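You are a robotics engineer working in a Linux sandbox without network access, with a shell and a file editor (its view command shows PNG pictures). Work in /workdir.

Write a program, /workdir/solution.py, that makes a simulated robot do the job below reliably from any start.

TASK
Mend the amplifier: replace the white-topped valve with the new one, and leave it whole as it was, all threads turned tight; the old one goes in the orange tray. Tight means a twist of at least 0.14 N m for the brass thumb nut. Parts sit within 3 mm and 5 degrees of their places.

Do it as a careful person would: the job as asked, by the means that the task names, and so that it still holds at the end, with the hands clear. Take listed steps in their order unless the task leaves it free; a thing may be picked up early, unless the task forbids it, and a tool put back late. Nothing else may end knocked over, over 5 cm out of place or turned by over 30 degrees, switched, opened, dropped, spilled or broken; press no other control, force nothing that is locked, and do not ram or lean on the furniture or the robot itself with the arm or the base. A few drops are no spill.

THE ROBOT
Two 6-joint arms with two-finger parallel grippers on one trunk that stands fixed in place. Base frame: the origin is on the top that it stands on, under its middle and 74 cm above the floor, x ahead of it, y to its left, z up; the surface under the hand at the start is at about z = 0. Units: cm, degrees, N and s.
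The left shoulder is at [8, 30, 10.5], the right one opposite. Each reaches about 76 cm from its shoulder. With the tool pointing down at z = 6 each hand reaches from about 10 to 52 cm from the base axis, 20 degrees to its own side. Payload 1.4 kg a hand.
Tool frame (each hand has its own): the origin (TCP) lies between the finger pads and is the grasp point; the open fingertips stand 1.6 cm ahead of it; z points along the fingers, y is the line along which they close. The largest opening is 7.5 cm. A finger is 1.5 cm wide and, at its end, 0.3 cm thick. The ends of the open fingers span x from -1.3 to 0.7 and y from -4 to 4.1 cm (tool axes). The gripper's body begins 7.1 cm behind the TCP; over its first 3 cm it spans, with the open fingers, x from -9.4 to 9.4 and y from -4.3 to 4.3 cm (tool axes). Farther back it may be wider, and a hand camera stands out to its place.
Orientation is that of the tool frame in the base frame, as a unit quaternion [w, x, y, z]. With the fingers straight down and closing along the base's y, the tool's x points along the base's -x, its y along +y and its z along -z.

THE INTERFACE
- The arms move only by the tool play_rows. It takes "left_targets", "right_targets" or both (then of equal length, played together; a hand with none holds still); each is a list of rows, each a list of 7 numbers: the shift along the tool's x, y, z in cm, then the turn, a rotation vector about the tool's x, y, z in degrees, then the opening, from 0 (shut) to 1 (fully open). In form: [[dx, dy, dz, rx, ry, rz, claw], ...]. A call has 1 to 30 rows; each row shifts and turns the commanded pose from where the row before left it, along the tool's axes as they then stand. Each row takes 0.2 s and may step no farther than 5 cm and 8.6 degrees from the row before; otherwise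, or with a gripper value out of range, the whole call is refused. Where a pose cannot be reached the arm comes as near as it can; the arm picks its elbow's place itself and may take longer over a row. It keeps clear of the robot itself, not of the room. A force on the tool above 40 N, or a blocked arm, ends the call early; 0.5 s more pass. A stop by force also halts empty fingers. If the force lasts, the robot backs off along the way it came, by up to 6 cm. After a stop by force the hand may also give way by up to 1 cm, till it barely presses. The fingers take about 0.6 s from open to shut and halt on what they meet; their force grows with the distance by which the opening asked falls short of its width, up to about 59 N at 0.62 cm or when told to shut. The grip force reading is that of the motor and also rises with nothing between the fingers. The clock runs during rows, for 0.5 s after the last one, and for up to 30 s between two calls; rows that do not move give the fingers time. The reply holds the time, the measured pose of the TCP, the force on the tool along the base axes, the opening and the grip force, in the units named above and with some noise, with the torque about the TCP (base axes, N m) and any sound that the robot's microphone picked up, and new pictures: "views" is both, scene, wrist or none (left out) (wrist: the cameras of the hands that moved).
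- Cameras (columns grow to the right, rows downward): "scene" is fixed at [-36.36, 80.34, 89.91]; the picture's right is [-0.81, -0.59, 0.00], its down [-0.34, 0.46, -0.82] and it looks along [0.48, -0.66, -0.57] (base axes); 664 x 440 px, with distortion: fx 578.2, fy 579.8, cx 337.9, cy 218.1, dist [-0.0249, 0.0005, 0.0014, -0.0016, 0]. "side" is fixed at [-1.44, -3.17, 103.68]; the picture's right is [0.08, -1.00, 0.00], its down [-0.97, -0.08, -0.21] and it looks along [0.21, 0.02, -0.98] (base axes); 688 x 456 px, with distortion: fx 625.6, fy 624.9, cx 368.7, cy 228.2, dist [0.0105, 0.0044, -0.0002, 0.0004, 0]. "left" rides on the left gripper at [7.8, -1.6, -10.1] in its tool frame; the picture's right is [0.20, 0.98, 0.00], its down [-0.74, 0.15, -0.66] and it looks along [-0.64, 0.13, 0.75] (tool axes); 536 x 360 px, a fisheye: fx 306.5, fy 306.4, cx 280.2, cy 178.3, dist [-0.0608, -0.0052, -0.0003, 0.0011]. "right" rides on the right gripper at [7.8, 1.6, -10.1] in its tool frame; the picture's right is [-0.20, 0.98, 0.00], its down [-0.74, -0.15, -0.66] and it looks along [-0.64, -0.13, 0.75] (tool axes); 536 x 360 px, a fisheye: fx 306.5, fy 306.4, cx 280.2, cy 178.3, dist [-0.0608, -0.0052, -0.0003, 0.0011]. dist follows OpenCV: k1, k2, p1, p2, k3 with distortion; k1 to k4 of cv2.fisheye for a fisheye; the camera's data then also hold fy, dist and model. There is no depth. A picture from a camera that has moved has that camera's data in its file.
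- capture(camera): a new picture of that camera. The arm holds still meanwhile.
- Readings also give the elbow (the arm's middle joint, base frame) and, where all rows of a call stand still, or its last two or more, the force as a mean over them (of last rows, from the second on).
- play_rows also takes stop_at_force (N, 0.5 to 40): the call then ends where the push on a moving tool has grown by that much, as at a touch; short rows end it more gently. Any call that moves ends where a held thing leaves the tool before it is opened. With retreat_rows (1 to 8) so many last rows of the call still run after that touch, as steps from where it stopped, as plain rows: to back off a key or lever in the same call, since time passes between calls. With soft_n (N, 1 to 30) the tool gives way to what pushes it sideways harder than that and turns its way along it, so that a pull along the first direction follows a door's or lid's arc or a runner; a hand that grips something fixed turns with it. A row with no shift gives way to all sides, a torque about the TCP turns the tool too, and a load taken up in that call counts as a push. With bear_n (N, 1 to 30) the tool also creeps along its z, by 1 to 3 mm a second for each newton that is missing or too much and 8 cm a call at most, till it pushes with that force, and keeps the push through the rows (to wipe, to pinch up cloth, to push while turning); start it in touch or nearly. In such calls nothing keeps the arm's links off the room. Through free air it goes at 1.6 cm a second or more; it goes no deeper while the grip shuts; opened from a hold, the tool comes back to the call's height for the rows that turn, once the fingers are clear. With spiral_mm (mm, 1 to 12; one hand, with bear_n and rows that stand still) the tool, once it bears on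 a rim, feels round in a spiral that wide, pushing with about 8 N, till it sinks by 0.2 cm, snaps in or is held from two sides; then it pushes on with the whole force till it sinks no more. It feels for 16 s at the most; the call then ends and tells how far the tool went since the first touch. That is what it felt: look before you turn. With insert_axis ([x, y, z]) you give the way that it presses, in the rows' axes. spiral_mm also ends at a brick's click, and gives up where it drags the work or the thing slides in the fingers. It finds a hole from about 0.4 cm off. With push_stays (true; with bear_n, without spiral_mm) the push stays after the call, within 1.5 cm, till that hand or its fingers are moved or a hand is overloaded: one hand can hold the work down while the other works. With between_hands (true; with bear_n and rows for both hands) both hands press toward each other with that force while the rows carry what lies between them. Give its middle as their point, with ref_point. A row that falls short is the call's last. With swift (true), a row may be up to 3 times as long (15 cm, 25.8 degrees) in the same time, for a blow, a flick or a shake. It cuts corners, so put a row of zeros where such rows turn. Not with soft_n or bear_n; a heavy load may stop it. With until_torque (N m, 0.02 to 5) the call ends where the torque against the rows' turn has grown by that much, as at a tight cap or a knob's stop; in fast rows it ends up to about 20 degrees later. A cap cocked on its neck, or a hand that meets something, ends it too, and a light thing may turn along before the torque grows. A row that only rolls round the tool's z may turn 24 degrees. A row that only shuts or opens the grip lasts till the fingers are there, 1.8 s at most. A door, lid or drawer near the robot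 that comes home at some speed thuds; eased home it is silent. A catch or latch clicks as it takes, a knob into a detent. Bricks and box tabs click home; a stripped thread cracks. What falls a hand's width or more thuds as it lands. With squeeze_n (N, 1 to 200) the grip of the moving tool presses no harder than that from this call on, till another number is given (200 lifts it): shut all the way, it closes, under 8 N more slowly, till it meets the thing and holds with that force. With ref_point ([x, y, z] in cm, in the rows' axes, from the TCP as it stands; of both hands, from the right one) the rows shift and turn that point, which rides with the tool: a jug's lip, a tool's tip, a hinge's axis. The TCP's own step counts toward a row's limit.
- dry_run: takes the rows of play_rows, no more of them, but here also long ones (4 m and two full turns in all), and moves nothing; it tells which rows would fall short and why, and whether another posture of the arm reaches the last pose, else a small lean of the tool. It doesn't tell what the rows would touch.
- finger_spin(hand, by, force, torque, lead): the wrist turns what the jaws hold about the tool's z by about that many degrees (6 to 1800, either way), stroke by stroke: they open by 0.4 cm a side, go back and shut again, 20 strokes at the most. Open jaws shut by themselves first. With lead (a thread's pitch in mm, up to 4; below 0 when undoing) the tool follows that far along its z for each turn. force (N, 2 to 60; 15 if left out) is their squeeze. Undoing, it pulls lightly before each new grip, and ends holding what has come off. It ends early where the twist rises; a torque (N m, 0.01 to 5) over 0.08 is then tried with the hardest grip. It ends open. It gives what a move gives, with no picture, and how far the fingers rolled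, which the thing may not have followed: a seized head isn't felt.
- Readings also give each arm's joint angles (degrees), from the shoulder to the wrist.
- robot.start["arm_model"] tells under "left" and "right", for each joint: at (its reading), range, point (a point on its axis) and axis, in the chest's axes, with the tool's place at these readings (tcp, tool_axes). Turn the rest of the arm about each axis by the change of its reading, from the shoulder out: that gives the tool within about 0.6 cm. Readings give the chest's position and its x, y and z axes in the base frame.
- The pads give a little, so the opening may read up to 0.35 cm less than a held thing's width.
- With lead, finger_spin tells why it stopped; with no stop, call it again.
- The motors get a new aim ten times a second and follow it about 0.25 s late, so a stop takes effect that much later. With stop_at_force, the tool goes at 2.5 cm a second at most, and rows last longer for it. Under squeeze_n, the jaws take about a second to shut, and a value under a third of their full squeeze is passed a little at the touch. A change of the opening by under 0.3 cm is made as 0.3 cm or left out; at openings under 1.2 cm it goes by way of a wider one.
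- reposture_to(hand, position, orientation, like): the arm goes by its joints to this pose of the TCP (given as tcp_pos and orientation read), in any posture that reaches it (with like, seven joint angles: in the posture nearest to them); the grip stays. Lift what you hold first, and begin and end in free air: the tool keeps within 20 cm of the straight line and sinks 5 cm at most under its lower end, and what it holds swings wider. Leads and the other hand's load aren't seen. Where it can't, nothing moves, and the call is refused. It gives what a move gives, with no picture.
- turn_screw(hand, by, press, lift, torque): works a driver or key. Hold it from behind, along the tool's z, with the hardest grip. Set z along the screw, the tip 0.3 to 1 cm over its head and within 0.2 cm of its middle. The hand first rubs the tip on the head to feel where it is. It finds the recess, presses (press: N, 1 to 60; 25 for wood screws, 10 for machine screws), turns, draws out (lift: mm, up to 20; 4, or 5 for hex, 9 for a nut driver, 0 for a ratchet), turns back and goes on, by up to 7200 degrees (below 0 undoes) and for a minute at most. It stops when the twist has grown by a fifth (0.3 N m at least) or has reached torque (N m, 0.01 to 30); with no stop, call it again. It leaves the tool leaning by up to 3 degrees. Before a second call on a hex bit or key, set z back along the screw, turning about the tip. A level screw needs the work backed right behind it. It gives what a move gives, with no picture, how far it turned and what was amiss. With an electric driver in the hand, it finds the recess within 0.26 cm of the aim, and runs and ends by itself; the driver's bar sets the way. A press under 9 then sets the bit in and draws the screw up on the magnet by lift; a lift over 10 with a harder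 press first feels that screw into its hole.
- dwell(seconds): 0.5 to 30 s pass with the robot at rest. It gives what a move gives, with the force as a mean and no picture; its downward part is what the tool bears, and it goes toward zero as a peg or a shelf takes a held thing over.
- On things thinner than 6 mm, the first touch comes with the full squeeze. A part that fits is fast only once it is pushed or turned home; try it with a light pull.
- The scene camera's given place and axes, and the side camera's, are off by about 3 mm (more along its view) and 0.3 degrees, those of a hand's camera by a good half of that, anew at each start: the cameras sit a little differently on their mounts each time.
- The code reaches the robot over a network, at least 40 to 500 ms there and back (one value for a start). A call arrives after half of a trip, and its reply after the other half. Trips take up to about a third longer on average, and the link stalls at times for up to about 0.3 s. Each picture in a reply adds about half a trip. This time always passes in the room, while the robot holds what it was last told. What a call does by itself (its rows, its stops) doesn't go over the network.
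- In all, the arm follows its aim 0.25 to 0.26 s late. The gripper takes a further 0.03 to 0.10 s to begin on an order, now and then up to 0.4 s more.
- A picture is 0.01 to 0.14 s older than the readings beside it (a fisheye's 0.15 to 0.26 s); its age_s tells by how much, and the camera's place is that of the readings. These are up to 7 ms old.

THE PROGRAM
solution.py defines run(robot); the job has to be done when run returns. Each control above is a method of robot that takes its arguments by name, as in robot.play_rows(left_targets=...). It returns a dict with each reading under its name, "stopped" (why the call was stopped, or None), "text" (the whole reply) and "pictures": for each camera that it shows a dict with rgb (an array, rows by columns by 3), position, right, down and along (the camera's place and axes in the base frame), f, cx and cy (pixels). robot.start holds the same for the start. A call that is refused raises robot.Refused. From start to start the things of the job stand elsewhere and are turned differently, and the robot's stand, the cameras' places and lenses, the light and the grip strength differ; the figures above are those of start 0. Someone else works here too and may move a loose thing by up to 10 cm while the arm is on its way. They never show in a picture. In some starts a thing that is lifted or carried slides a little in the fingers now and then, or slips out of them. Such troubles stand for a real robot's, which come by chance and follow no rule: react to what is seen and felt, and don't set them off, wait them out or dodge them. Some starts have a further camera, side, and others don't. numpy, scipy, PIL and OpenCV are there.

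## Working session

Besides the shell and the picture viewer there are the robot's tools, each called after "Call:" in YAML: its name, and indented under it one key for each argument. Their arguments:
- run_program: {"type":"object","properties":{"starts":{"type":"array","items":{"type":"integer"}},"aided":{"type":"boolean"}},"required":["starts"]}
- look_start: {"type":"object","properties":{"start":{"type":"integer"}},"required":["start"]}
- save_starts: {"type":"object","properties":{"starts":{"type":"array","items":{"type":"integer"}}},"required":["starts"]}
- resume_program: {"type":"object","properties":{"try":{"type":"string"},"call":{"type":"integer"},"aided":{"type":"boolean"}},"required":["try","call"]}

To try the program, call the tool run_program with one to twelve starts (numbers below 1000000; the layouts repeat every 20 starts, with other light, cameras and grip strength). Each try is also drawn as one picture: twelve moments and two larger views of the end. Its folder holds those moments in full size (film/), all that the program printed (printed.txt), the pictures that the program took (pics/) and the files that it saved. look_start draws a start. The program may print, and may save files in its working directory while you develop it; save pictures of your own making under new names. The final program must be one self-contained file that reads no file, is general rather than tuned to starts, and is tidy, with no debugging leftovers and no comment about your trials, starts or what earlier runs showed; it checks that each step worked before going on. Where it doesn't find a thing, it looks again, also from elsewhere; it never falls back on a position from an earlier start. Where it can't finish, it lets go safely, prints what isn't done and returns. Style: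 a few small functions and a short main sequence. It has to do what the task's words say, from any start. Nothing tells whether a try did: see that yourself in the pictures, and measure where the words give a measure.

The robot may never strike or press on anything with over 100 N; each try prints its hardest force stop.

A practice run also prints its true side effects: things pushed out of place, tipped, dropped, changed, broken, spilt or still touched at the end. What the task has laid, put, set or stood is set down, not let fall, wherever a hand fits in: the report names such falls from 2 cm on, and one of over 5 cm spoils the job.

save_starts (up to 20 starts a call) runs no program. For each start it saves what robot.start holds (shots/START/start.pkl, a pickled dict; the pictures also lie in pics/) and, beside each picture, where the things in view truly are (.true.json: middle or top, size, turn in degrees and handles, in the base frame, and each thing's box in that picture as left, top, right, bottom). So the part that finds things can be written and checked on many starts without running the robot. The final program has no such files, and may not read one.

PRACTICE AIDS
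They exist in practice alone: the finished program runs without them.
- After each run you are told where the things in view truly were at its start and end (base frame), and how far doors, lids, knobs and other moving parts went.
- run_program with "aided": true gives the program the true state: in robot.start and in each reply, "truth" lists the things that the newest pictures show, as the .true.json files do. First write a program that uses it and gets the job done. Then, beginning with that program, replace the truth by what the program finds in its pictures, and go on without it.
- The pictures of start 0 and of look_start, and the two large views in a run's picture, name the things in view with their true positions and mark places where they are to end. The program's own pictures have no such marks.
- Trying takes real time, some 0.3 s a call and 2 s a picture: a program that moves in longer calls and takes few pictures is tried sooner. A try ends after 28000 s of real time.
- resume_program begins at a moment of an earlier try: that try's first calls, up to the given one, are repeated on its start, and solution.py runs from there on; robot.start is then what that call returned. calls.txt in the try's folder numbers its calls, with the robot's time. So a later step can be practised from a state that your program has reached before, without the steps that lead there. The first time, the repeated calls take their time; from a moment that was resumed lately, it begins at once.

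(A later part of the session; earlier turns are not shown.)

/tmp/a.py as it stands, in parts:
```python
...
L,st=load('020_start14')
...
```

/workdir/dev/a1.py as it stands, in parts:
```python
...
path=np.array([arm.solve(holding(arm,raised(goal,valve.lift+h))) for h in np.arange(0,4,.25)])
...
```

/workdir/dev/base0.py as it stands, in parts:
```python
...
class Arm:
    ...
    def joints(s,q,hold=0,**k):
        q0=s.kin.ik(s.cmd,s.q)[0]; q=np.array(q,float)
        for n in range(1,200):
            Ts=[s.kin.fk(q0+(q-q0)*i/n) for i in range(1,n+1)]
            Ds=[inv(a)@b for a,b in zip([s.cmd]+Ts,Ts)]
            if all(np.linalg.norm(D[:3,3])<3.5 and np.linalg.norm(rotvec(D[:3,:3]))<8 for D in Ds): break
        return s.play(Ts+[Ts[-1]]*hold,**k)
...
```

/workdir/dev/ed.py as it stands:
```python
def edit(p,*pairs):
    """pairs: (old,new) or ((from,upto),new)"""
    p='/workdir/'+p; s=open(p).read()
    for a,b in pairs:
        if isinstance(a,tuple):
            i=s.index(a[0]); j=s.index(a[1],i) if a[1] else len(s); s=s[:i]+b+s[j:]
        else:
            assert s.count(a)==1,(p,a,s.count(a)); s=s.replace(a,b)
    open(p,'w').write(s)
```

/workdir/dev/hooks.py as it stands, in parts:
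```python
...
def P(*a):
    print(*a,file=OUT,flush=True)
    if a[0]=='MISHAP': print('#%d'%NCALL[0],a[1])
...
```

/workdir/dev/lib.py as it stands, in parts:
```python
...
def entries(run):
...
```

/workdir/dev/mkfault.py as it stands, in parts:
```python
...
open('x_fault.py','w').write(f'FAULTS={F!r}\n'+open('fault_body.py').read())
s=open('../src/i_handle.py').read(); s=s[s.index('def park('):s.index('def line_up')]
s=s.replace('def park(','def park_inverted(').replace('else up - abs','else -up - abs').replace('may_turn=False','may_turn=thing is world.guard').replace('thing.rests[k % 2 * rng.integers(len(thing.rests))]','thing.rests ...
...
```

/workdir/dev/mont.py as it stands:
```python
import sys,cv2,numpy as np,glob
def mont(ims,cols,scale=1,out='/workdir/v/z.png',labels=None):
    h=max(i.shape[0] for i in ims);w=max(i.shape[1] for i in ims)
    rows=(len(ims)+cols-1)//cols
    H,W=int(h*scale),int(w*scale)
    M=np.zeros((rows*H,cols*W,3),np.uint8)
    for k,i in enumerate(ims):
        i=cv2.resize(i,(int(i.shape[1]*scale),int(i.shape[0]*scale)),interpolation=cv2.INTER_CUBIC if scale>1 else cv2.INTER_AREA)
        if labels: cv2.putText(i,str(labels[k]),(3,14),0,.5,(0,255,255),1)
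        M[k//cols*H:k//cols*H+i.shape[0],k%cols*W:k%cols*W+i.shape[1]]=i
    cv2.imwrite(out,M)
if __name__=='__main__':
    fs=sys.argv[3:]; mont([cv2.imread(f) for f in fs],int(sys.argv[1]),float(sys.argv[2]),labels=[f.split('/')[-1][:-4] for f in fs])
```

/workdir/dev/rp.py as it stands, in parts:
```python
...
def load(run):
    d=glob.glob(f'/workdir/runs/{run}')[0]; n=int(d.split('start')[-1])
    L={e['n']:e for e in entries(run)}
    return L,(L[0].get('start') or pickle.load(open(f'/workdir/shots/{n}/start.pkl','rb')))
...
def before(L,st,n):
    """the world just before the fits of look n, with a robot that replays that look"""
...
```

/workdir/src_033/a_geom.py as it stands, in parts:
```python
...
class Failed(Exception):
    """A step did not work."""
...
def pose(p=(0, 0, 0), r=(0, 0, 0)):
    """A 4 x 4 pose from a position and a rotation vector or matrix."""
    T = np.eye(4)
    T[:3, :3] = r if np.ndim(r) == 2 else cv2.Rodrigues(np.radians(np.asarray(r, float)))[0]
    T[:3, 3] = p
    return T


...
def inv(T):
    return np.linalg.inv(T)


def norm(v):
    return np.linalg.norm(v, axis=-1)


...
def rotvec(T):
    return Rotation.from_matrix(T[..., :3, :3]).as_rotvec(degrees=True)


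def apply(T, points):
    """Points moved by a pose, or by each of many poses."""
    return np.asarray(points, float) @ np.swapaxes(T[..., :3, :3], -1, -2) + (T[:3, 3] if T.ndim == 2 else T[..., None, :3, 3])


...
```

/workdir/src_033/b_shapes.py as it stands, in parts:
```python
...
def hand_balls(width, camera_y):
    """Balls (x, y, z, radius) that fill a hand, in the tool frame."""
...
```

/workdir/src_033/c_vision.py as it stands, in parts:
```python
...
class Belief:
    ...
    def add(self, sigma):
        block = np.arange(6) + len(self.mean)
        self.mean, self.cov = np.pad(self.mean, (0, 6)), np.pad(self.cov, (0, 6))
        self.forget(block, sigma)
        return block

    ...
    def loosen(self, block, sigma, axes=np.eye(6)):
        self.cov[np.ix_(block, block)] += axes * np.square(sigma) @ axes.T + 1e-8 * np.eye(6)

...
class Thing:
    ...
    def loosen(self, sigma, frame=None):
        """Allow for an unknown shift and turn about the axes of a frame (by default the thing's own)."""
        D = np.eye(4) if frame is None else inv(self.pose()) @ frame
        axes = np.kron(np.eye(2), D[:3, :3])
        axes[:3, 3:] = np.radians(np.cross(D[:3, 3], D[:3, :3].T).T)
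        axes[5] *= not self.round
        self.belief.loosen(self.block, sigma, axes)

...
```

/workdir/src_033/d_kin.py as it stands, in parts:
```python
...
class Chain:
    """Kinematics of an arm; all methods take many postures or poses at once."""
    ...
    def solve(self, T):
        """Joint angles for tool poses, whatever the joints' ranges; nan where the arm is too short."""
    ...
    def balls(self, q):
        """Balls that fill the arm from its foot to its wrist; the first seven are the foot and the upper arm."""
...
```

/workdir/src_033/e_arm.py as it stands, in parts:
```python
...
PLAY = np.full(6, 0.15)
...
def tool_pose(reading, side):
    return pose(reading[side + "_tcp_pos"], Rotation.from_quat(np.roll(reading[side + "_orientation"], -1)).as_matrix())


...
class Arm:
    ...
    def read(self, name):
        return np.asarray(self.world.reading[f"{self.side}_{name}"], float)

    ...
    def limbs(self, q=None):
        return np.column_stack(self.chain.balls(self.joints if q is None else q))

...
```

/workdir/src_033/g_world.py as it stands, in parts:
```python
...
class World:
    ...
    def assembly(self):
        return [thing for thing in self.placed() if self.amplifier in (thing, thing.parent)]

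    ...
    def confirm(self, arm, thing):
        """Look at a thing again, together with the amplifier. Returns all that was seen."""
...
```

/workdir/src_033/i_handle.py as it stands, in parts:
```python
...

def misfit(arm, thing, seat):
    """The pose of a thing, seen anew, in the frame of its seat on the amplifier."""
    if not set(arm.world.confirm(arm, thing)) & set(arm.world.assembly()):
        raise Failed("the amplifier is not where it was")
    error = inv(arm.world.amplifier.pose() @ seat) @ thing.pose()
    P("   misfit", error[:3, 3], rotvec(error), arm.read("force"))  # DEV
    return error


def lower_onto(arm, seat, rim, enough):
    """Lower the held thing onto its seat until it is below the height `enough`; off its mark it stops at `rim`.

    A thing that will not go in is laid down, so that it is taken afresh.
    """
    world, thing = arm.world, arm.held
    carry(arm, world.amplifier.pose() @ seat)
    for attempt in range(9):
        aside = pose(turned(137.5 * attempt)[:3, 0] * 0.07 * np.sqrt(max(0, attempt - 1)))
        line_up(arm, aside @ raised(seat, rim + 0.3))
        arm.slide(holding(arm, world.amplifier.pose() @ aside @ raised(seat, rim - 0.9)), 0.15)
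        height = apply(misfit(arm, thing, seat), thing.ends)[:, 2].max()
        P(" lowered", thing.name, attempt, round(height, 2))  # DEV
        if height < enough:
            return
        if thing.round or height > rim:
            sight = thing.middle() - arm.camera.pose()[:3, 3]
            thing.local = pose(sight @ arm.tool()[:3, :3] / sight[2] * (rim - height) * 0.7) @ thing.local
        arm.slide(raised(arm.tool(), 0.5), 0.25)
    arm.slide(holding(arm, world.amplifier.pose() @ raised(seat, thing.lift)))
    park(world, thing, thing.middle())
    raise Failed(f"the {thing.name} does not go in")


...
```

```bash
cd /workdir/dev; cat > body2.py <<'EOF'
from lib import *
import os
out=[]
for d in sorted(glob.glob('/workdir/runs/0[23]*'))[-110:]:
    run=os.path.basename(d)
    try: L=entries(run)
    except Exception as e: continue
    st=L[0].get('start')
    if not st: continue
    ch={s:Chain(st,s) for s in ('left','right')}
    for e in L[1:]:
        if e['control']!='play_rows': continue
        side='left' if 'left_targets' in e['args'] else 'right'; r=e['reply']
        T=tool_pose(r,side); q=ch[side].solve(T)
        hb=hand_balls(r[side+'_gripper_width'],-1.6 if side=='left' else 1.6); hand=apply(T,hb[:,:3]); limbs,sz=ch[side].balls(q)
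        dd=norm(hand[:,None]-limbs[None,:7])-hb[:,3][:,None]-sz[:7]
        if dd.min()<4:
            i,j=np.unravel_index(dd.argmin(),dd.shape)
            out.append((round(dd.min(),1),'meet' in r['text'],run,e['n'],i,j,np.round(q).tolist(),np.round(hand[i]*[1,np.sign(limbs[0,1]),1],1).tolist()))
out.sort()
print(len(out))
seen=set()
for o in out:
    k=(o[2],o[3]//15,o[1])
    if k in seen: continue
    seen.add(k); print(o)
print(limbs[:3],ch['right'].points)
EOF
timeout 550 python3 body2.py | cut -c1-170 | head -70
```

```text
1883
(np.float64(0.1), False, '026_start109', 534, np.int64(44), np.int64(1), [-12.0, -10.0, 138.0, 44.0, 89.0, -12.0], [14.7, 33.0, 12.0])
(np.float64(0.1), False, '032_start34', 469, np.int64(44), np.int64(1), [-8.0, -15.0, 142.0, 46.0, 91.0, 13.0], [14.2, 26.7, 12.3])
(np.float64(0.4), False, '026_start109', 378, np.int64(44), np.int64(1), [-11.0, -11.0, 136.0, 46.0, 89.0, -12.0], [14.9, 32.8, 12.8])
(np.float64(0.4), False, '027_start22', 183, np.int64(44), np.int64(1), [-15.0, -29.0, 150.0, 33.0, 68.0, -31.0], [13.6, 35.2, 8.2])
(np.float64(0.4), False, '033_start1', 395, np.int64(44), np.int64(1), [48.0, -11.0, 138.0, 52.0, 94.0, -21.0], [13.9, 26.6, 13.9])
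(np.float64(0.5), False, '027_start20', 459, np.int64(21), np.int64(1), [-9.0, -5.0, 139.0, 70.0, 73.0, 37.0], [14.9, 29.5, 10.2])
(np.float64(0.5), False, '027_start22', 177, np.int64(44), np.int64(1), [-15.0, -29.0, 149.0, 33.0, 68.0, -31.0], [13.8, 35.2, 8.3])
(np.float64(0.5), False, '027_start25', 320, np.int64(44), np.int64(1), [-10.0, -41.0, 155.0, 31.0, 103.0, 20.0], [14.4, 26.8, 8.0])
(np.float64(0.5), False, '028_start119', 502, np.int64(44), np.int64(1), [18.0, -13.0, 140.0, 39.0, 85.0, -17.0], [15.7, 28.7, 10.7])
(np.float64(0.6), False, '025_start21', 348, np.int64(36), np.int64(1), [14.0, -18.0, 150.0, 65.0, 123.0, -41.0], [14.4, 32.7, 11.6])
(np.float64(0.7), False, '025_start21', 436, np.int64(36), np.int64(1), [-12.0, -26.0, 149.0, 58.0, 105.0, -43.0], [14.3, 34.2, 10.7])
(np.float64(0.7), False, '032_start34', 338, np.int64(38), np.int64(1), [74.0, -43.0, 168.0, 34.0, 139.0, -67.0], [10.1, 20.2, 12.7])
(np.float64(0.8), False, '028_start119', 366, np.int64(44), np.int64(1), [14.0, -14.0, 140.0, 40.0, 84.0, -21.0], [16.0, 30.3, 11.1])
(np.float64(0.8), False, '028_start121', 407, np.int64(44), np.int64(1), [29.0, -14.0, 140.0, 52.0, 71.0, -39.0], [15.7, 30.4, 11.6])
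(np.float64(0.8), False, '033_start6', 242, np.int64(17), np.int64(1), [-33.0, -6.0, 138.0, 76.0, 107.0, 50.0], [12.7, 35.8, 9.0])
(np.float64(0.9), False, '028_start121', 403, np.int64(44), np.int64(1), [28.0, -15.0, 140.0, 52.0, 71.0, -39.0], [15.7, 30.4, 11.9])
(np.float64(1.0), False, '024_start9', 409, np.int64(44), np.int64(1), [6.0, -16.0, 143.0, 39.0, 96.0, 13.0], [14.8, 25.1, 10.5])
(np.float64(1.1), False, '028_start113', 190, np.int64(21), np.int64(1), [-22.0, -11.0, 141.0, 68.0, 82.0, 23.0], [14.9, 33.5, 9.6])
(np.float64(1.1), False, '033_start6', 382, np.int64(21), np.int64(1), [-49.0, -22.0, 143.0, 64.0, 86.0, 25.0], [12.0, 37.4, 9.9])
(np.float64(1.2), False, '033_start6', 276, np.int64(44), np.int64(2), [-53.0, -16.0, 140.0, 61.0, 86.0, 21.0], [14.6, 30.5, 16.1])
(np.float64(1.2), True, '033_start6', 274, np.int64(21), np.int64(1), [-48.0, -23.0, 143.0, 64.0, 86.0, 25.0], [12.1, 37.5, 10.0])
(np.float64(1.3), False, '027_start25', 372, np.int64(44), np.int64(1), [12.0, -13.0, 139.0, 39.0, 91.0, 7.0], [15.2, 25.0, 11.2])
(np.float64(1.3), False, '027_start25', 510, np.int64(44), np.int64(1), [12.0, -13.0, 140.0, 38.0, 92.0, 7.0], [15.3, 25.0, 10.7])
(np.float64(1.3), True, '033_start6', 365, np.int64(20), np.int64(1), [8.0, -19.0, 141.0, 67.0, 101.0, -36.0], [15.7, 30.3, 10.7])
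(np.float64(1.4), False, '024_start9', 583, np.int64(16), np.int64(1), [75.0, -33.0, 134.0, 73.0, 87.0, 66.0], [5.9, 21.1, 13.5])
(np.float64(1.4), False, '026_start108', 677, np.int64(44), np.int64(1), [-19.0, -23.0, 145.0, 51.0, 83.0, -44.0], [9.8, 39.0, 12.2])
(np.float64(1.4), False, '027_start25', 508, np.int64(44), np.int64(1), [12.0, -13.0, 140.0, 39.0, 92.0, 7.0], [15.3, 25.0, 11.0])
(np.float64(1.4), False, '028_start113', 195, np.int64(44), np.int64(2), [-22.0, -9.0, 144.0, 62.0, 81.0, 24.0], [13.7, 25.1, 15.9])
(np.float64(1.4), False, '031_start124', 441, np.int64(44), np.int64(2), [50.0, 7.0, 126.0, 62.0, 97.0, -9.0], [13.9, 22.2, 15.9])
(np.float64(1.4), False, '032_start34', 464, np.int64(44), np.int64(2), [-9.0, -18.0, 136.0, 55.0, 90.0, 13.0], [14.2, 26.8, 15.5])
(np.float64(1.4), True, '033_start6', 294, np.int64(20), np.int64(1), [7.0, -18.0, 141.0, 66.0, 101.0, -37.0], [15.8, 30.6, 10.4])
(np.float64(1.5), False, '024_start37', 651, np.int64(17), np.int64(1), [7.0, 3.0, 136.0, 80.0, 81.0, 47.0], [14.2, 25.3, 9.9])
(np.float64(1.5), False, '027_start25', 375, np.int64(44), np.int64(1), [12.0, -13.0, 140.0, 37.0, 91.0, 7.0], [15.4, 24.9, 10.6])
(np.float64(1.5), False, '033_start6', 390, np.int64(44), np.int64(2), [-48.0, -22.0, 143.0, 64.0, 85.0, 26.0], [14.3, 27.9, 16.5])
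(np.float64(1.6), False, '025_start29', 780, np.int64(44), np.int64(1), [45.0, -21.0, 145.0, 49.0, 97.0, 29.0], [6.2, 19.9, 11.7])
(np.float64(1.6), False, '026_start104', 405, np.int64(44), np.int64(2), [49.0, 7.0, 126.0, 63.0, 96.0, -9.0], [14.2, 22.1, 15.9])
(np.float64(1.6), False, '027_start22', 755, np.int64(36), np.int64(1), [57.0, -33.0, 148.0, 62.0, 126.0, 90.0], [13.0, 22.6, 11.2])
(np.float64(1.6), False, '028_start122', 388, np.int64(44), np.int64(1), [-11.0, -10.0, 137.0, 40.0, 92.0, -2.0], [16.8, 31.3, 11.3])
(np.float64(1.7), False, '024_start34', 340, np.int64(38), np.int64(1), [50.0, -64.0, 166.0, 33.0, 134.0, 51.0], [13.0, 23.4, 16.9])
(np.float64(1.7), False, '024_start9', 243, np.int64(44), np.int64(1), [30.0, -42.0, 132.0, 66.0, 40.0, -58.0], [14.9, 27.9, 15.9])
(np.float64(1.7), False, '024_start9', 671, np.int64(44), np.int64(1), [5.0, -11.0, 139.0, 41.0, 95.0, 13.0], [15.7, 25.1, 11.0])
(np.float64(1.7), False, '025_start35', 364, np.int64(44), np.int64(1), [27.0, -4.0, 133.0, 50.0, 87.0, 0.0], [14.3, 23.7, 13.5])
(np.float64(1.7), False, '026_start104', 402, np.int64(44), np.int64(2), [49.0, 7.0, 125.0, 63.0, 96.0, -10.0], [14.4, 22.2, 16.3])
(np.float64(1.7), False, '027_start20', 465, np.int64(21), np.int64(1), [-9.0, 0.0, 142.0, 61.0, 73.0, 37.0], [15.3, 29.6, 6.9])
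(np.float64(1.7), False, '033_start7', 755, np.int64(44), np.int64(0), [-10.0, -42.0, 160.0, 22.0, 64.0, -32.0], [14.4, 34.4, 5.1])
(np.float64(1.7), True, '033_start6', 345, np.int64(44), np.int64(2), [-55.0, -2.0, 136.0, 68.0, 81.0, 18.0], [15.5, 32.3, 18.0])
(np.float64(1.8), False, '026_start108', 652, np.int64(44), np.int64(3), [-16.0, 13.0, 120.0, 71.0, 94.0, -4.0], [18.2, 33.2, 17.9])
(np.float64(1.8), False, '028_start115', 351, np.int64(44), np.int64(1), [27.0, -4.0, 132.0, 51.0, 86.0, -0.0], [14.3, 23.7, 13.7])
(np.float64(1.8), False, '028_start122', 390, np.int64(44), np.int64(1), [-11.0, -10.0, 137.0, 39.0, 92.0, -2.0], [16.9, 31.2, 11.3])
(np.float64(1.8), False, '032_start9', 732, np.int64(44), np.int64(1), [-2.0, -16.0, 128.0, 78.0, 21.0, -74.0], [16.7, 29.9, 12.9])
(np.float64(1.8), False, '033_start5', 339, np.int64(44), np.int64(1), [16.0, -11.0, 139.0, 37.0, 91.0, 5.0], [15.6, 24.5, 10.5])
(np.float64(1.8), False, '033_start5', 462, np.int64(44), np.int64(1), [16.0, -12.0, 138.0, 38.0, 91.0, 5.0], [15.6, 24.5, 11.1])
(np.float64(1.8), False, '033_start5', 465, np.int64(44), np.int64(1), [16.0, -11.0, 139.0, 37.0, 91.0, 5.0], [15.6, 24.6, 10.7])
(np.float64(1.8), True, '025_start21', 457, np.int64(21), np.int64(1), [-16.0, -23.0, 141.0, 65.0, 98.0, -50.0], [14.8, 35.2, 10.9])
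(np.float64(1.9), False, '027_start22', 437, np.int64(44), np.int64(1), [2.0, -16.0, 141.0, 42.0, 83.0, -34.0], [15.7, 35.0, 11.0])
(np.float64(1.9), False, '028_start119', 472, np.int64(44), np.int64(1), [13.0, -15.0, 134.0, 48.0, 84.0, -21.0], [16.4, 30.4, 14.1])
(np.float64(1.9), False, '028_start120', 371, np.int64(34), np.int64(1), [36.0, -26.0, 148.0, 55.0, 104.0, 45.0], [15.4, 25.1, 10.7])
(np.float64(1.9), False, '033_start6', 296, np.int64(16), np.int64(1), [9.0, -18.0, 136.0, 72.0, 101.0, -36.0], [16.0, 30.7, 11.0])
(np.float64(1.9), True, '027_start22', 733, np.int64(31), np.int64(1), [73.0, -25.0, 148.0, 63.0, 113.0, -69.0], [11.1, 20.8, 11.2])
(np.float64(2.0), False, '025_start21', 434, np.int64(36), np.int64(1), [-27.0, -26.0, 150.0, 55.0, 105.0, -58.0], [13.2, 37.8, 10.7])
(np.float64(2.0), False, '025_start29', 779, np.int64(44), np.int64(1), [45.0, -22.0, 141.0, 53.0, 97.0, 29.0], [6.3, 19.8, 13.5])
(np.float64(2.0), False, '025_start35', 359, np.int64(44), np.int64(2), [26.0, -7.0, 127.0, 59.0, 86.0, -0.0], [14.2, 23.8, 17.1])
(np.float64(2.0), False, '026_start108', 673, np.int64(44), np.int64(1), [-19.0, -25.0, 142.0, 56.0, 83.0, -44.0], [9.9, 39.0, 14.0])
(np.float64(2.0), False, '027_start25', 302, np.int64(28), np.int64(1), [-14.0, -29.0, 151.0, 54.0, 73.0, 106.0], [16.3, 32.6, 9.5])
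(np.float64(2.0), False, '033_start6', 367, np.int64(16), np.int64(1), [10.0, -19.0, 135.0, 73.0, 101.0, -35.0], [16.1, 30.4, 11.5])
(np.float64(2.1), False, '027_start25', 295, np.int64(28), np.int64(1), [-14.0, -29.0, 150.0, 54.0, 73.0, 105.0], [16.4, 32.8, 9.6])
(np.float64(2.1), False, '027_start38', 179, np.int64(44), np.int64(1), [9.0, -10.0, 137.0, 41.0, 83.0, -23.0], [17.2, 31.2, 11.4])
(np.float64(2.1), False, '027_start38', 180, np.int64(44), np.int64(1), [8.0, -10.0, 137.0, 41.0, 83.0, -23.0], [17.2, 31.2, 11.3])
(np.float64(2.1), False, '028_start122', 537, np.int64(26), np.int64(1), [-81.0, -10.0, 138.0, 79.0, 38.0, 75.0], [12.3, 37.7, 12.0])Traceback (most recent call last):
  File "/workdir/dev/body2.py", line 26, in <module>
    seen.add(k); print(o)
                 ~~~~~^^^
BrokenPipeError: [Errno 32] Broken pipe
```

```bash
cd /workdir; grep -n "MISHAP\|=====" runs/033_start7/log.txt | cut -c1-100; grep -v " look \|viewpoint\|carve" runs/033_start7/log.txt | sed -n '/put_guard_on 0/,/put_nut_on 0/p' | cut -c1-150 | head -90
```

```text
5:===== look_round 0 t 10.5 call 4
72:===== take_off 0 t 124.9 call 51
111:===== take_off 0 t 325.0 call 147
156:MISHAP the thumb nut slipped out of the fingers [('take_off', 2026), ('take_off', 1823), ('park'
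157:===== take_off 1 t 531.7 call 261
212:===== take_off 0 t 638.9 call 312
222:===== pick_out_old_valve 0 t 671.5 call 332
226:===== put_in_tray 0 t 677.4 call 336
262:===== plug_in 0 t 799.2 call 377
331:===== put_guard_on 0 t 973.0 call 454
436:MISHAP the guard does not go in [('put_guard_on', 1882), ('lower_onto', 1674)]
437:===== put_guard_on 1 t 1157.0 call 564
476:===== put_nut_on 0 t 1262.8 call 608
531:===== put_nut_on 0 t 1478.0 call 739
624:===== stand_back 0 t 1804.7 call 950
===== put_guard_on 0 t 973.0 call 454
candidates guard [(0.84, 25.0, -23.5, 340), (0.84, 26.0, -23.0, 160), (0.62, 54.5, -22.0, 280), (0.62, 58.0, 27.0, 350)]
recognise guard [0.88 0.53 0.82 0.82 0.82 0.82 0.82 0.82 0.77 0.77 0.77 0.77 0.77 0.77] [ 25.07 -23.66   1.4 ] lean 0
recognise guard [0.86 0.6  0.8  0.8  0.81 0.8  0.8  0.8  0.75 0.75 0.75 0.75 0.75 0.75] [ 25.05 -23.69   1.4 ] lean 0
recognise guard [0.87 0.59 0.81 0.81 0.81 0.81 0.81 0.81 0.74 0.74 0.74 0.74 0.74 0.74] [ 25.09 -23.66   1.4 ] lean 0
direct guard -2.16 right [0.45 0.   0.36] tilt 15 [22.71 -3.67 14.8 ] lean 0
direct guard -0.35 right [0.41 0.02 0.22] tilt 15 [22.71 -3.67 14.8 ] lean 0
   misfit [ 0.05 -0.   -0.04] [-0.09  0.    0.16] [-3.5 -2.4 -3.3]
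   misfit [-0.02  0.02  0.92] [ 0.12 -2.4   0.07] [2.7 3.3 4.8]
 lowered guard 0 1.33
   misfit [ 0.02 -0.04 -0.07] [ 0.08 -0.33  0.06] [ 1.5  2.2 -2.5]
   misfit [0.01 0.   1.41] [ 0.48  0.34 -0.04] [1.1 3.8 7. ]
 lowered guard 1 1.47
   misfit [0.05 0.03 0.08] [0.11 0.22 0.02] [-0.2 -0.2 -1.5]
   misfit [ 0.11 -0.12  0.93] [-0.07 -1.96  0.04] [2.2 3.  4.9]
 lowered guard 2 1.26
   misfit [-0.05 -0.07 -0.03] [-0.46 -0.39 -0.08] [1.3 3.5 1.8]
   misfit [ 0.03 -0.04 -0.03] [-0.45  0.    0.03] [-4.8 -5.1 -6.7]
   misfit [0.11 0.06 1.05] [ 0.04 -1.41  0.03] [2.7 4.  5.5]
 lowered guard 3 1.29
   misfit [-0.04 -0.01 -0.  ] [-0.06 -0.07  0.13] [2.4 3.6 1.1]
   misfit [-0.06 -0.08  1.28] [ 0.28 -0.34  0.  ] [1.4 2.  7. ]
 lowered guard 4 1.34
   misfit [-0.03  0.03 -0.04] [ 0.12 -0.33 -0.2 ] [4.  2.4 1.2]
   misfit [ 0.11 -0.06  1.21] [ 0.38 -0.79 -0.05] [2.2 3.6 5.7]
 lowered guard 5 1.35
   misfit [ 0.07  0.01 -0.03] [-0.05 -0.29 -0.05] [4.9 3.  2.6]
   misfit [0.07 0.15 1.17] [ 0.35 -1.05  0.04] [3.1 3.7 6.4]
 lowered guard 6 1.34
   misfit [ 0.06  0.   -0.02] [ 0.11 -0.18 -0.05] [ 0.4 -1.2 -0.7]
   misfit [-0.03 -0.31  1.38] [0.23 0.23 0.13] [3.1 2.9 6.6]
 lowered guard 7 1.42
   misfit [-0.04 -0.11 -0.02] [-0.11  0.04  0.17] [-1.8 -0.8 -1. ]
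   misfit [-0.01  0.01 -0.01] [-0.14 -0.05 -0.11] [-1.1  1.   1.4]
   misfit [ 0.21 -0.    1.22] [ 0.42 -0.78 -0.01] [4.4 3.1 7.6]
 lowered guard 8 1.35
direct guard 12.77 right [0.51 0.02 0.07] tilt 29 [ 31.41 -24.15   1.4 ] lean 0
recognise guard [0.78] [ 31.6  -24.25   1.4 ] lean 0
MISHAP the guard does not go in [('put_guard_on', 1882), ('lower_onto', 1674)]
===== put_guard_on 1 t 1157.0 call 564
candidates amplifier [(0.55, 25.5, -4.5, 260), (0.43, 21.0, -8.0, 300), (0.42, 34.0, -6.0, 80), (0.41, 23.0, -16.5, 260)]
recognise amplifier [0.82 0.81 0.8  0.23] [22.73 -3.74 -0.  ] lean 0
candidates guard [(0.89, 29.0, -25.5, 20), (0.89, 29.0, -25.0, 200), (0.62, 54.5, -22.0, 280), (0.59, 55.5, -23.0, 90)]
recognise guard [ 0.95  0.78  0.88  0.89  0.89  0.89  0.89  0.89 -0.55  0.75  0.75  0.75  0.75  0.75] [ 28.78 -25.3    1.4 ] lean 0
recognise guard [ 0.88  0.75  0.82  0.82  0.82  0.82  0.82  0.82 -0.62  0.74  0.74  0.74  0.74  0.74] [ 28.95 -25.38   1.4 ] lean 0
recognise guard [ 0.91  0.71  0.85  0.85  0.85  0.85  0.85  0.85 -0.67  0.74  0.74  0.74  0.74  0.74] [ 28.95 -25.4    1.4 ] lean 0
direct guard -2.15 right [0.45 0.   0.36] tilt 15 [22.72 -3.75 14.8 ] lean 0
direct guard -0.33 right [0.44 0.01 0.38] tilt 15 [22.72 -3.75 14.8 ] lean 0
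   misfit [-0.01 -0.02 -0.01] [ 0.18 -0.06  0.09] [ 1.5  2.2 -0.7]
   misfit [ 0.02 -0.04  0.53] [ 0.04  0.04 -0.05] [3.1 4.  3.7]
 lowered guard 0 0.54
   misfit [-0.05 -0.04  0.04] [ 0.01  0.12 -0.03] [3.4 4.8 3.1]
   misfit [-0.05 -0.03 -0.  ] [-0.    0.   -0.01] [-3.9 -4.1 -4.5]
===== put_nut_on 0 t 1262.8 call 608
```

```bash
cd /workdir; grep -v " look \|viewpoint\|carve\|amplifier\|^stroke" runs/033_start9/log.txt | sed -n '/TEST DROP/,$p' | cut -c1-170 | head -90
```

```text
TEST DROP 372
MISHAP the thumb nut slipped out of the fingers [('take_off', 2026), ('take_off', 1823), ('park', 1628), ('carry', 2021), ('jaws', 798), ('call', 1014), ('check_hold', 61
===== take_off 1 t 719.6 call 375
perch 0.41 [16.94 -2.15  5.  ]
candidates thumb nut [(0.62, 25.5, 36.0, 0), (0.55, 13.0, 43.5, 0), (0.34, 19.0, 43.5, 0), (0.34, 23.5, -10.0, 0)]
recognise thumb nut [-0.11 -0.11 -0.06 -0.1  -0.1  -0.11 -0.08 -0.08 -0.07 -0.11] [16.79 -3.6   1.03] lean 90
recognise thumb nut [0.61 0.33 0.5  0.28 0.49 0.08 0.24 0.41 0.25 0.24 0.13 0.15 0.07 0.18 0.24 0.38 0.09 0.21] [16.36 -1.63  5.  ] lean 0
recognise thumb nut [0.5  0.22 0.45 0.27 0.35 0.28 0.24 0.28 0.2  0.27 0.21 0.14 0.1  0.15 0.21 0.31 0.12 0.23] [16.35 -1.69  5.  ] lean 0
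recognise thumb nut [0.48 0.17 0.43 0.33 0.32 0.29 0.21 0.23 0.3  0.21 0.13 0.13 0.09 0.23 0.22 0.2  0.17 0.16] [16.42 -1.75  5.  ] lean 0
recognise thumb nut [-0.28 -0.53 -0.59 -0.56 -0.48 -0.64 -0.74 -0.73 -0.51 -0.58] [25.52 36.24  0.  ] lean 0
recognise thumb nut [0.35 0.35 0.32 0.43 0.32 0.42 0.31 0.5  0.45 0.37] [13.32 44.9   1.03] lean 90
recognise thumb nut [0.21 0.2  0.35 0.45 0.41 0.36 0.31 0.39 0.28 0.18] [11.69 42.6   1.03] lean 90
recognise thumb nut [0.22 0.12 0.34 0.42 0.36 0.34 0.3  0.31 0.29 0.21] [11.79 42.6   1.03] lean 90
recognise thumb nut [0.19 0.08 0.24 0.3  0.13 0.36 0.13 0.15 0.11 0.29] [20.89 41.79  1.03] lean 90
recognise thumb nut [0.16 0.1  0.27 0.32 0.21 0.24 0.28 0.19 0.14 0.31] [18.37 42.04  1.03] lean 90
recognise thumb nut [0.14 0.13 0.27 0.29 0.17 0.23 0.15 0.15 0.18 0.17] [18.35 42.14  1.03] lean 90
recognise thumb nut [-0.11  0.21  0.19  0.22  0.06 -0.01 -0.06 -0.11  0.01  0.18] [ 23.76 -10.92   1.03] lean 90
recognise thumb nut [0.11 0.25 0.11 0.34 0.28 0.3  0.35 0.22 0.3  0.42 0.29 0.29 0.26 0.44 0.15 0.26 0.2  0.19 0.24 0.2 ] [17.63 -2.78 17.96] lean 46
recognise thumb nut [0.04 0.12 0.04 0.06 0.2  0.11 0.2  0.08 0.07 0.12 0.2  0.12 0.07 0.29 0.11 0.13 0.22 0.11 0.09 0.12] [18.14 -1.74 17.54] lean 40
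perch 0.49 [16.96 -2.16  5.  ]
candidates thumb nut [(0.64, 13.0, 43.5, 0), (0.64, 25.5, 35.5, 0), (0.4, 24.0, -10.0, 0), (0.36, 19.5, 42.5, 0)]
recognise thumb nut [-0.11 -0.11 -0.11 -0.11 -0.04 -0.04 -0.11 -0.11 -0.06 -0.02] [17.02 -3.04  1.03] lean 90
recognise thumb nut [ 0.39  0.25  0.33  0.05  0.15  0.17  0.25  0.29  0.24  0.44 -0.06  0.39  0.18  0.15  0.2   0.21  0.15  0.1 ] [16.12 -1.27  6.03] lean 90
recognise thumb nut [0.53 0.35 0.26 0.02 0.25 0.29 0.31 0.14 0.29 0.41 0.23 0.27 0.12 0.16 0.21 0.2  0.22 0.22] [16.61 -1.92  5.  ] lean 0
recognise thumb nut [0.48 0.17 0.36 0.17 0.34 0.3  0.26 0.18 0.27 0.38 0.17 0.2  0.15 0.19 0.23 0.19 0.16 0.11] [16.48 -1.85  5.  ] lean 0
recognise thumb nut [0.51 0.4  0.42 0.39 0.34 0.34 0.45 0.53 0.22 0.32] [12.7  44.14  1.03] lean 90
recognise thumb nut [0.38 0.21 0.24 0.27 0.31 0.39 0.25 0.38 0.36 0.2 ] [13.06 42.64  1.03] lean 90
recognise thumb nut [0.32 0.2  0.23 0.25 0.24 0.25 0.25 0.22 0.21 0.25] [12.32 43.31  0.  ] lean 0
recognise thumb nut [-0.34 -0.44 -0.65 -0.71 -0.79 -0.82 -0.86 -0.68 -0.7  -0.71] [25.5  36.08 -0.  ] lean 0
recognise thumb nut [-0.11 -0.11 -0.02  0.05 -0.02 -0.08 -0.07 -0.11 -0.03 -0.05] [ 23.43 -10.57   1.03] lean 90
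recognise thumb nut [ 0.16  0.05  0.15 -0.06  0.2   0.2   0.32  0.13  0.26  0.24] [21.7  43.86  1.03] lean 90
recognise thumb nut [0.15 0.11 0.26 0.38 0.22 0.2  0.24 0.05 0.22 0.16] [11.65 42.87  1.03] lean 90
recognise thumb nut [0.13 0.08 0.19 0.32 0.19 0.13 0.17 0.1  0.3  0.13] [11.68 42.89  1.03] lean 90
recognise thumb nut [ 0.39  0.37  0.39  0.2   0.2   0.14  0.4   0.17  0.27  0.21  0.17  0.21 -0.07 -0.01  0.13 -0.01  0.05  0.05  0.22  0.06] [12.17  0.75 15.83] lean 90
recognise thumb nut [0.04 0.21 0.04 0.19 0.01 0.04 0.17 0.02 0.11 0.12 0.06 0.01 0.11 0.15 0.13 0.16 0.04 0.14 0.04 0.02] [21.66  2.58 15.4 ] lean 0
perch 0.46 [16.89 -2.1   5.  ]
candidates thumb nut [(0.74, 13.0, 43.5, 0), (0.66, 25.5, 36.0, 0), (0.41, 24.0, -10.0, 0), (0.39, 20.0, 42.5, 0)]
recognise thumb nut [-0.11 -0.11 -0.   -0.11 -0.06  0.01 -0.03 -0.06 -0.02  0.03] [17.02 -3.04  1.03] lean 90
recognise thumb nut [0.51 0.24 0.24 0.2  0.18 0.49 0.29 0.28 0.26 0.46 0.2  0.19 0.23 0.15 0.15 0.15 0.21 0.26] [16.42 -1.81  5.  ] lean 0
recognise thumb nut [0.5  0.14 0.32 0.16 0.19 0.36 0.23 0.24 0.28 0.36 0.28 0.14 0.18 0.26 0.16 0.16 0.34 0.34] [16.42 -1.84  5.  ] lean 0
recognise thumb nut [0.5  0.2  0.3  0.15 0.29 0.34 0.22 0.18 0.28 0.32 0.17 0.13 0.21 0.19 0.23 0.2  0.12 0.2 ] [16.36 -1.77  5.  ] lean 0
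direct thumb nut -inf left [-0.2  -0.   -0.65] tilt 180 [ 20.73 -26.69   0.1 ] lean 10
handover -inf []
nudge thumb nut left -inf [14.83 -1.92  7.13 16.92 -1.92  7.13] tilt 40 [16.32 -1.73  5.73]
MISHAP no way to bring the thumb nut to its place [('take_off', 2026), ('take_off', 1823), ('park', 1627), ('bring', 1576)]
===== take_off 2 t 1187.7 call 514
perch 0.47 [16.89 -2.1   5.  ]
candidates thumb nut [(0.62, 25.5, 35.5, 0), (0.55, 13.0, 43.5, 0), (0.37, 23.5, -10.0, 0), (0.34, 19.0, 43.5, 0)]
recognise thumb nut [-0.06 -0.06 -0.09 -0.11 -0.11 -0.11 -0.11 -0.11 -0.11 -0.11] [16.32 -1.73  0.  ] lean 0
recognise thumb nut [0.46 0.31 0.24 0.14 0.27 0.4  0.27 0.18 0.23 0.22 0.19 0.18 0.36 0.21 0.13 0.24 0.28 0.13] [16.44 -1.84  5.  ] lean 0
recognise thumb nut [ 0.35  0.19  0.15  0.06  0.17  0.23  0.19  0.13  0.15  0.17  0.06  0.08  0.3   0.11 -0.01  0.05  0.15  0.04] [16.44 -1.85  5.  ] lean 0
recognise thumb nut [0.55 0.27 0.19 0.25 0.22 0.31 0.17 0.28 0.34 0.22 0.14 0.24 0.24 0.11 0.09 0.31 0.18 0.12] [16.36 -1.7   5.  ] lean 0
direct thumb nut 0.85 right [ 0.28 -0.49  2.  ] tilt 45 [ 24.82 -31.93   0.21] lean 20
MISHAP no free way for the right arm [('take_off', 2026), ('take_off', 1823), ('park', 1627), ('bring', 1560), ('pick', 1494), ('reach', 1456), ('travel', 740)]
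===== take_off 3 t 1243.0 call 535
perch 0.32 [16.87 -2.11  5.  ]
candidates thumb nut [(0.62, 25.5, 36.0, 0), (0.56, 13.0, 43.5, 0), (0.36, 23.5, -10.0, 0), (0.34, 19.0, 43.5, 0)]
recognise thumb nut [-0.02 -0.02 -0.11 -0.11 -0.11 -0.08 -0.11 -0.11 -0.11 -0.1 ] [16.36 -1.64  0.  ] lean 0
recognise thumb nut [ 0.4   0.37  0.25  0.43  0.4   0.26  0.32  0.46  0.38  0.3  -0.07  0.13  0.18  0.15  0.21  0.19  0.09  0.12] [16.91 -1.03  6.03] lean 90
recognise thumb nut [0.49 0.15 0.35 0.4  0.4  0.3  0.35 0.41 0.32 0.27 0.14 0.16 0.27 0.19 0.21 0.27 0.1  0.15] [16.29 -1.72  5.  ] lean 0
recognise thumb nut [0.55 0.11 0.35 0.28 0.31 0.25 0.42 0.29 0.3  0.32 0.12 0.08 0.17 0.21 0.22 0.18 0.1  0.13] [16.33 -1.71  5.  ] lean 0
direct thumb nut 1.79 right [ 0.28 -0.49  2.  ] tilt 45 [ 20.11 -31.41   0.21] lean 20
MISHAP no free way for the right arm [('take_off', 2026), ('take_off', 1823), ('park', 1627), ('bring', 1560), ('pick', 1494), ('reach', 1456), ('travel', 740)]
===== take_off 4 t 1326.2 call 558
perch 0.45 [16.86 -2.11  5.  ]
candidates thumb nut [(0.62, 25.5, 36.0, 0), (0.56, 13.0, 43.5, 0), (0.37, 24.0, -10.0, 0), (0.34, 18.5, 43.5, 0)]
recognise thumb nut [-0.03 -0.03 -0.02 -0.11 -0.11 -0.11 -0.07 -0.11 -0.11 -0.11] [15.61 -1.74  1.03] lean 90
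recognise thumb nut [0.34 0.35 0.35 0.17 0.21 0.4  0.4  0.21 0.42 0.4  0.19 0.32 0.14 0.15 0.24 0.1  0.12 0.33] [17.17  1.11  6.03] lean 90
recognise thumb nut [0.34 0.23 0.23 0.18 0.32 0.36 0.31 0.16 0.33 0.3  0.21 0.16 0.15 0.17 0.17 0.15 0.25 0.18] [17.23 -2.51  6.03] lean 90
recognise thumb nut [0.47 0.29 0.11 0.23 0.21 0.26 0.3  0.28 0.22 0.38 0.17 0.1  0.18 0.21 0.18 0.18 0.15 0.1 ] [16.48 -1.73  5.  ] lean 0
recognise thumb nut [-0.25 -0.43 -0.59 -0.59 -0.78 -0.69 -0.8  -0.76 -0.7  -0.66] [25.42 36.01 -0.  ] lean 0
recognise thumb nut [0.34 0.27 0.36 0.26 0.49 0.27 0.37 0.29 0.44 0.17] [12.45 41.92  1.03] lean 90
recognise thumb nut [0.17 0.16 0.31 0.15 0.25 0.35 0.43 0.25 0.14 0.16] [14.1  43.01  1.03] lean 90
recognise thumb nut [0.15 0.18 0.2  0.16 0.22 0.26 0.27 0.15 0.17 0.15] [14.18 43.02  1.03] lean 90
recognise thumb nut [ 0.31 -0.09 -0.11 -0.11 -0.11  0.01 -0.11 -0.09 -0.02 -0.02] [ 23.58 -10.07   0.  ] lean 0
recognise thumb nut [ 0.32  0.26 -0.11 -0.1  -0.11  0.23  0.16 -0.1  -0.07  0.09] [ 24.02 -10.12   0.  ] lean 0
recognise thumb nut [0.2  0.13 0.03 0.19 0.07 0.21 0.07 0.03 0.08 0.25] [23.42 -9.41  1.03] lean 90
recognise thumb nut [0.21 0.21 0.18 0.17 0.24 0.47 0.46 0.19 0.32 0.19] [21.31 41.82  1.03] lean 90
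recognise thumb nut [0.2  0.18 0.16 0.14 0.21 0.09 0.37 0.12 0.25 0.3 ] [21.73 43.3   1.03] lean 90
recognise thumb nut [0.09 0.13 0.13 0.08 0.25 0.08 0.32 0.16 0.25 0.24] [21.67 43.41  1.03] lean 90
recognise thumb nut [-0.09 -0.09 -0.09 -0.06  0.22 -0.05  0.12  0.12  0.2   0.07  0.17  0.17 -0.01  0.07 -0.07 -0.11 -0.    0.16  0.22  0.  ] [20.63 -1.19 15.83] lean 90
perch 0.52 [15.75 -1.89  5.  ]
candidates thumb nut [(0.67, 25.5, 36.0, 0), (0.56, 13.0, 43.5, 0), (0.36, 24.0, -10.0, 0), (0.36, 19.0, 42.5, 0)]
recognise thumb nut [-0.11 -0.11 -0.04 -0.02 -0.11 -0.11 -0.07  0.02 -0.11 -0.11] [16.97 -1.18  1.03] lean 90
recognise thumb nut [0.54 0.17 0.2  0.21 0.32 0.05 0.07 0.18 0.43 0.14 0.26 0.09 0.27 0.13 0.25 0.16 0.15 0.16] [16.24 -1.89  5.  ] lean 0
recognise thumb nut [0.45 0.27 0.22 0.3  0.26 0.2  0.22 0.32 0.35 0.21 0.21 0.1  0.26 0.12 0.2  0.13 0.07 0.17] [16.18 -1.74  5.  ] lean 0
recognise thumb nut [0.51 0.19 0.3  0.36 0.35 0.24 0.28 0.32 0.32 0.26 0.26 0.11 0.25 0.15 0.22 0.29 0.16 0.11] [16.26 -1.68  5.  ] lean 0
direct thumb nut 1.37 right [ 0.28 -0.49  2.  ] tilt 45 [ 18.87 -30.08   0.2 ] lean 20
MISHAP no free way for the right arm [('take_off', 2026), ('take_off', 1823), ('park', 1627), ('bring', 1560), ('pick', 1494), ('reach', 1456), ('travel', 740)]
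===== take_off 5 t 1549.2 call 625
```

```bash
cd /workdir; for d in runs/0[123]*; do [ -f $d/log.txt ] || continue; python3 - $d <<'EOF'
import sys,re
d=sys.argv[1]; L=open(d+'/log.txt').read().split('\n')
for i,l in enumerate(L):
    if l.startswith('MISHAP') and 'slipped' in l and not any('TEST DROP' in x for x in L[max(0,i-6):i]):
        print(d[5:],re.sub(r"[',\d()\[\]]",'',l[11:]).replace('slipped out of the fingers','|').replace('call  check_hold','')[:130])
EOF
done; echo; grep -c slipped runs/030*/printed.txt; ls runs | sed 's/_start.*//' | uniq -c | tail -16 | tr '\n' ' '
```

```text
020_start17 guard | put_guard_on  bring  pick  slide  run_rows   
021_start22 guard | put_guard_on  lower_onto  carry  carry  travel  run_rows   
021_start27 guard | put_guard_on  lower_onto  carry  carry  travel  run_rows   
022_start19 thumb nut | take_off  park  carry  carry  travel  run_rows   
022_start19 guard | put_guard_on  bring  pick  slide  run_rows   
022_start19 guard | put_guard_on  bring  pick  slide  run_rows   
022_start19 thumb nut | put_nut_on  bring  pick  slide  run_rows   
023_start52 thumb nut | put_nut_on  lower_onto  carry  carry  travel  run_rows   
023_start52 thumb nut | put_nut_on  lower_onto  carry  carry  travel  run_rows   
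023_start52 thumb nut | put_nut_on  bring  park  carry  carry  travel  run_rows   
024_start37 new valve | plug_in  bring  hand_over  travel  run_rows   
024_start9 thumb nut | take_off  park  carry  carry  travel  run_rows   
025_start6 guard | put_guard_on  lower_onto  carry  carry  travel  run_rows   
026_start105 thumb nut | put_nut_on  lower_onto  carry  travel  run_rows   
026_start109 new valve | plug_in  bring  pick  slide  run_rows   
027_start31 thumb nut | take_off  take_off  park  carry  carry  travel  run_rows   
028_start113 thumb nut | take_off  park  carry  travel  run_rows   
028_start116 thumb nut | put_nut_on  bring  pick  slide  run_rows   
032_start19 thumb nut | take_off  unscrew  slide  run_rows   

runs/030_start124/printed.txt:0
runs/030_start125/printed.txt:0
runs/030_start126/printed.txt:0
runs/030_start127/printed.txt:0
runs/030_start128/printed.txt:0
runs/030_start129/printed.txt:0
runs/030_start130/printed.txt:0
runs/030_start131/printed.txt:1
runs/030_start132/printed.txt:0
runs/030_start133/printed.txt:0
runs/030_start134/printed.txt:1
runs/030_start135/printed.txt:0
      1 018       8 019      12 020      12 021      12 022      12 023      10 024      12 025      12 026      12 027      12 028      12 029      12 030       3 031      12 032      12 033 
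```

```bash
cd /workdir; grep -h "MISHAP" runs/0[23][0-9]*/log.txt | sed 's/ \[.*//' | sort | uniq -c | sort -rn | head -40; grep "MISHAP no free way" runs/02[4-9]*/log.txt runs/03*/log.txt | sed "s/[',0-9()]\{3,\}//2g" | cut -c1-170; cat dev/rp.py | head -30
```

```text
     36 MISHAP the thumb nut is nowhere to be seen
     35 MISHAP the thumb nut slipped out of the fingers
     23 MISHAP the guard is not where it was
     17 MISHAP no way to bring the thumb nut to its place
     13 MISHAP the new valve is not where it was
     11 MISHAP the left arm was stopped on its way
     10 MISHAP the new valve is nowhere to be seen
     10 MISHAP the guard slipped out of the fingers
     10 MISHAP no way to bring the new valve to its place
      9 MISHAP the thumb nut is not where it was
      8 MISHAP the right arm was stopped on its way
      8 MISHAP no way to bring the guard to its place
      7 MISHAP the new valve slipped out of the fingers
      7 MISHAP no free way for the right arm
      6 MISHAP the valve is not where it was
      6 MISHAP the guard is nowhere to be seen
      4 MISHAP the thumb nut does not get tight
      4 MISHAP no free way for the left arm
      3 MISHAP the tray is not where it was
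      3 MISHAP the amplifier is not where it was
      2 MISHAP the valve slipped out of the fingers
      2 MISHAP the valve is nowhere to be seen
      2 MISHAP the right arm was stopped
      2 MISHAP the new valve does not go in
      2 MISHAP the guard does not go in
      2 MISHAP the amplifier is nowhere to be seen
      1 MISHAP the thumb nut does not go in
      1 MISHAP the thumb nut does not come off
      1 MISHAP the right camera does not see the amplifier
      1 MISHAP the right arm is held up
      1 MISHAP the left camera does not see the amplifier
      1 MISHAP the left arm is held up
      1 MISHAP the fingers missed the new valve
runs/024_start35/log.txt:MISHAP no free way for the right arm [('put_guard_on',  ('lower_onto',  ('carry',  ('bring',  ('hand_over',  ('reach',  ('travel', ]
runs/033_start0/log.txt:MISHAP no free way for the right arm [('plug_in',  ('bring',  ('pick',  ('reach',  ('travel', ]
runs/033_start9/log.txt:MISHAP no free way for the right arm [('take_off',  ('take_off',  ('park',  ('bring',  ('pick',  ('reach',  ('travel', ]
runs/033_start9/log.txt:MISHAP no free way for the right arm [('take_off',  ('take_off',  ('park',  ('bring',  ('pick',  ('reach',  ('travel', ]
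runs/033_start9/log.txt:MISHAP no free way for the right arm [('take_off',  ('take_off',  ('park',  ('bring',  ('pick',  ('reach',  ('travel', ]
runs/033_start9/log.txt:MISHAP no free way for the right arm [('take_off',  ('take_off',  ('park',  ('bring',  ('pick',  ('reach',  ('travel', ]
"""helpers to replay logged looks offline"""
from lib import *
import os
def run(robot): pass
_cwd=os.getcwd(); os.makedirs('/tmp/rp',exist_ok=True); os.chdir('/tmp/rp')
exec(open('/workdir/dev/hooks.py').read()); os.chdir(_cwd)
def load(run):
    d=glob.glob(f'/workdir/runs/{run}')[0]; n=int(d.split('start')[-1])
    L={e['n']:e for e in entries(run)}
    return L,(L[0].get('start') or pickle.load(open(f'/workdir/shots/{n}/start.pkl','rb')))
def world_at(L,start,n,k=-1):
    class R: pass
    m=n
    while 'fits' not in L[m]: m-=1
    R.start=start; w=World(R); e=L[n]; _restore(w,L[m]['fits'][k]['state']); w.chart([])
    for i in range(m+1,n+1):
        w.reading.update(L[i]['reply'])
        for a in w.arms: a.update()
    if not e['reply'].get('pictures'): return w,None,None
    name,p=list(e['reply']['pictures'].items())[0]
    cam=[c for c in w.cameras+[a.camera for a in w.arms] if c.name==name][0]
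    return w,cam.parent,w.view(cam,p)
restore=_restore
def before(L,st,n):
    """the world just before the fits of look n, with a robot that replays that look"""
    m=n-1
    while 'fits' not in L[m]: m-=1
    class R: start=st
    w=World(R); _restore(w,L[m]['fits'][-1]['state']); w.chart([])
    for i in range(m+1,n):
```

```bash
cd /workdir; sed -n 30,60p dev/rp.py; cat > dev/e16.py <<'EOF'
from ed import edit
edit('src/i_handle.py',
 (('''def misfit(arm, thing, seat):''','def lower_onto'),
'''def misfit(arm, thing, seat):
    """The pose of a thing, seen anew, in the frame of its seat on the amplifier. A load may have bent the joints."""
    world = arm.world
    for _ in range(2):
        if set(world.confirm(arm, thing)) & set(world.assembly()):
            P("   misfit", (inv(world.amplifier.pose() @ seat) @ thing.pose())[:3, 3], rotvec(inv(world.amplifier.pose() @ seat) @ thing.pose()), arm.read("force"))  # DEV
            return inv(world.amplifier.pose() @ seat) @ thing.pose()
        world.belief.loosen(arm.play, PLAY * 3)
    raise Failed("the amplifier is not where it was")


'''))
EOF
PYTHONPATH=dev python3 dev/e16.py; cd dev; cat > mf1.py <<'EOF'
from rp import *
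L,st=load('033_start1')
for n in (439,475,518):
    w,arm=before(L,st,n)[:2] if isinstance(before(L,st,n),tuple) else (before(L,st,n),None)
    arm=w.arms[0]; w.new.seat=w.old.seat
    try:
        e=misfit(arm,w.new,w.old.seat); print(n,e[:3,3],rotvec(e))
    except Failed as x: print(n,x)
print(open('/tmp/rp/log.txt').read())
EOF
python3 mf1.py
```

```text
    for i in range(m+1,n):
        w.reading.update(L[i]['reply'])
        for a in w.arms: a.update()
    R.capture=lambda camera: L[n]['reply']; R.Refused=KeyError
    def note(w,view,things,sh,ln):
        w.lastview=view; print('   ',' '.join('%s %.2f/%d'%(t.name.split()[-1][:5],*x) for t,*x in zip(things,sh,ln) if x[1]))
    World.note=note; World.trace=lambda *a:None
    return w,[a for a in w.arms if a.side==L[n]['args']['camera']][0]
    ampli 0.29/508 valve 0.07/76 valve 0.18/84 valve 0.91/79
    ampli 0.28/508 valve 0.19/84 valve 0.90/79
    ampli 0.28/504 valve 0.90/78
    valve 0.88/78
    ampli 0.79/511 valve 0.72/78 valve 0.84/90 valve 0.96/80Traceback (most recent call last):
  File "/workdir/dev/mf1.py", line 7, in <module>
    e=misfit(arm,w.new,w.old.seat); print(n,e[:3,3],rotvec(e))
  File "/workdir/src/i_handle.py", line 286, in misfit
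    P("   misfit", (inv(world.amplifier.pose() @ seat) @ thing.pose())[:3, 3], rotvec(inv(world.amplifier.pose() @ seat) @ thing.pose()), arm.read("force"))  # DEV
    ^
NameError: name 'P' is not defined. Did you mean: 'UP'?
```

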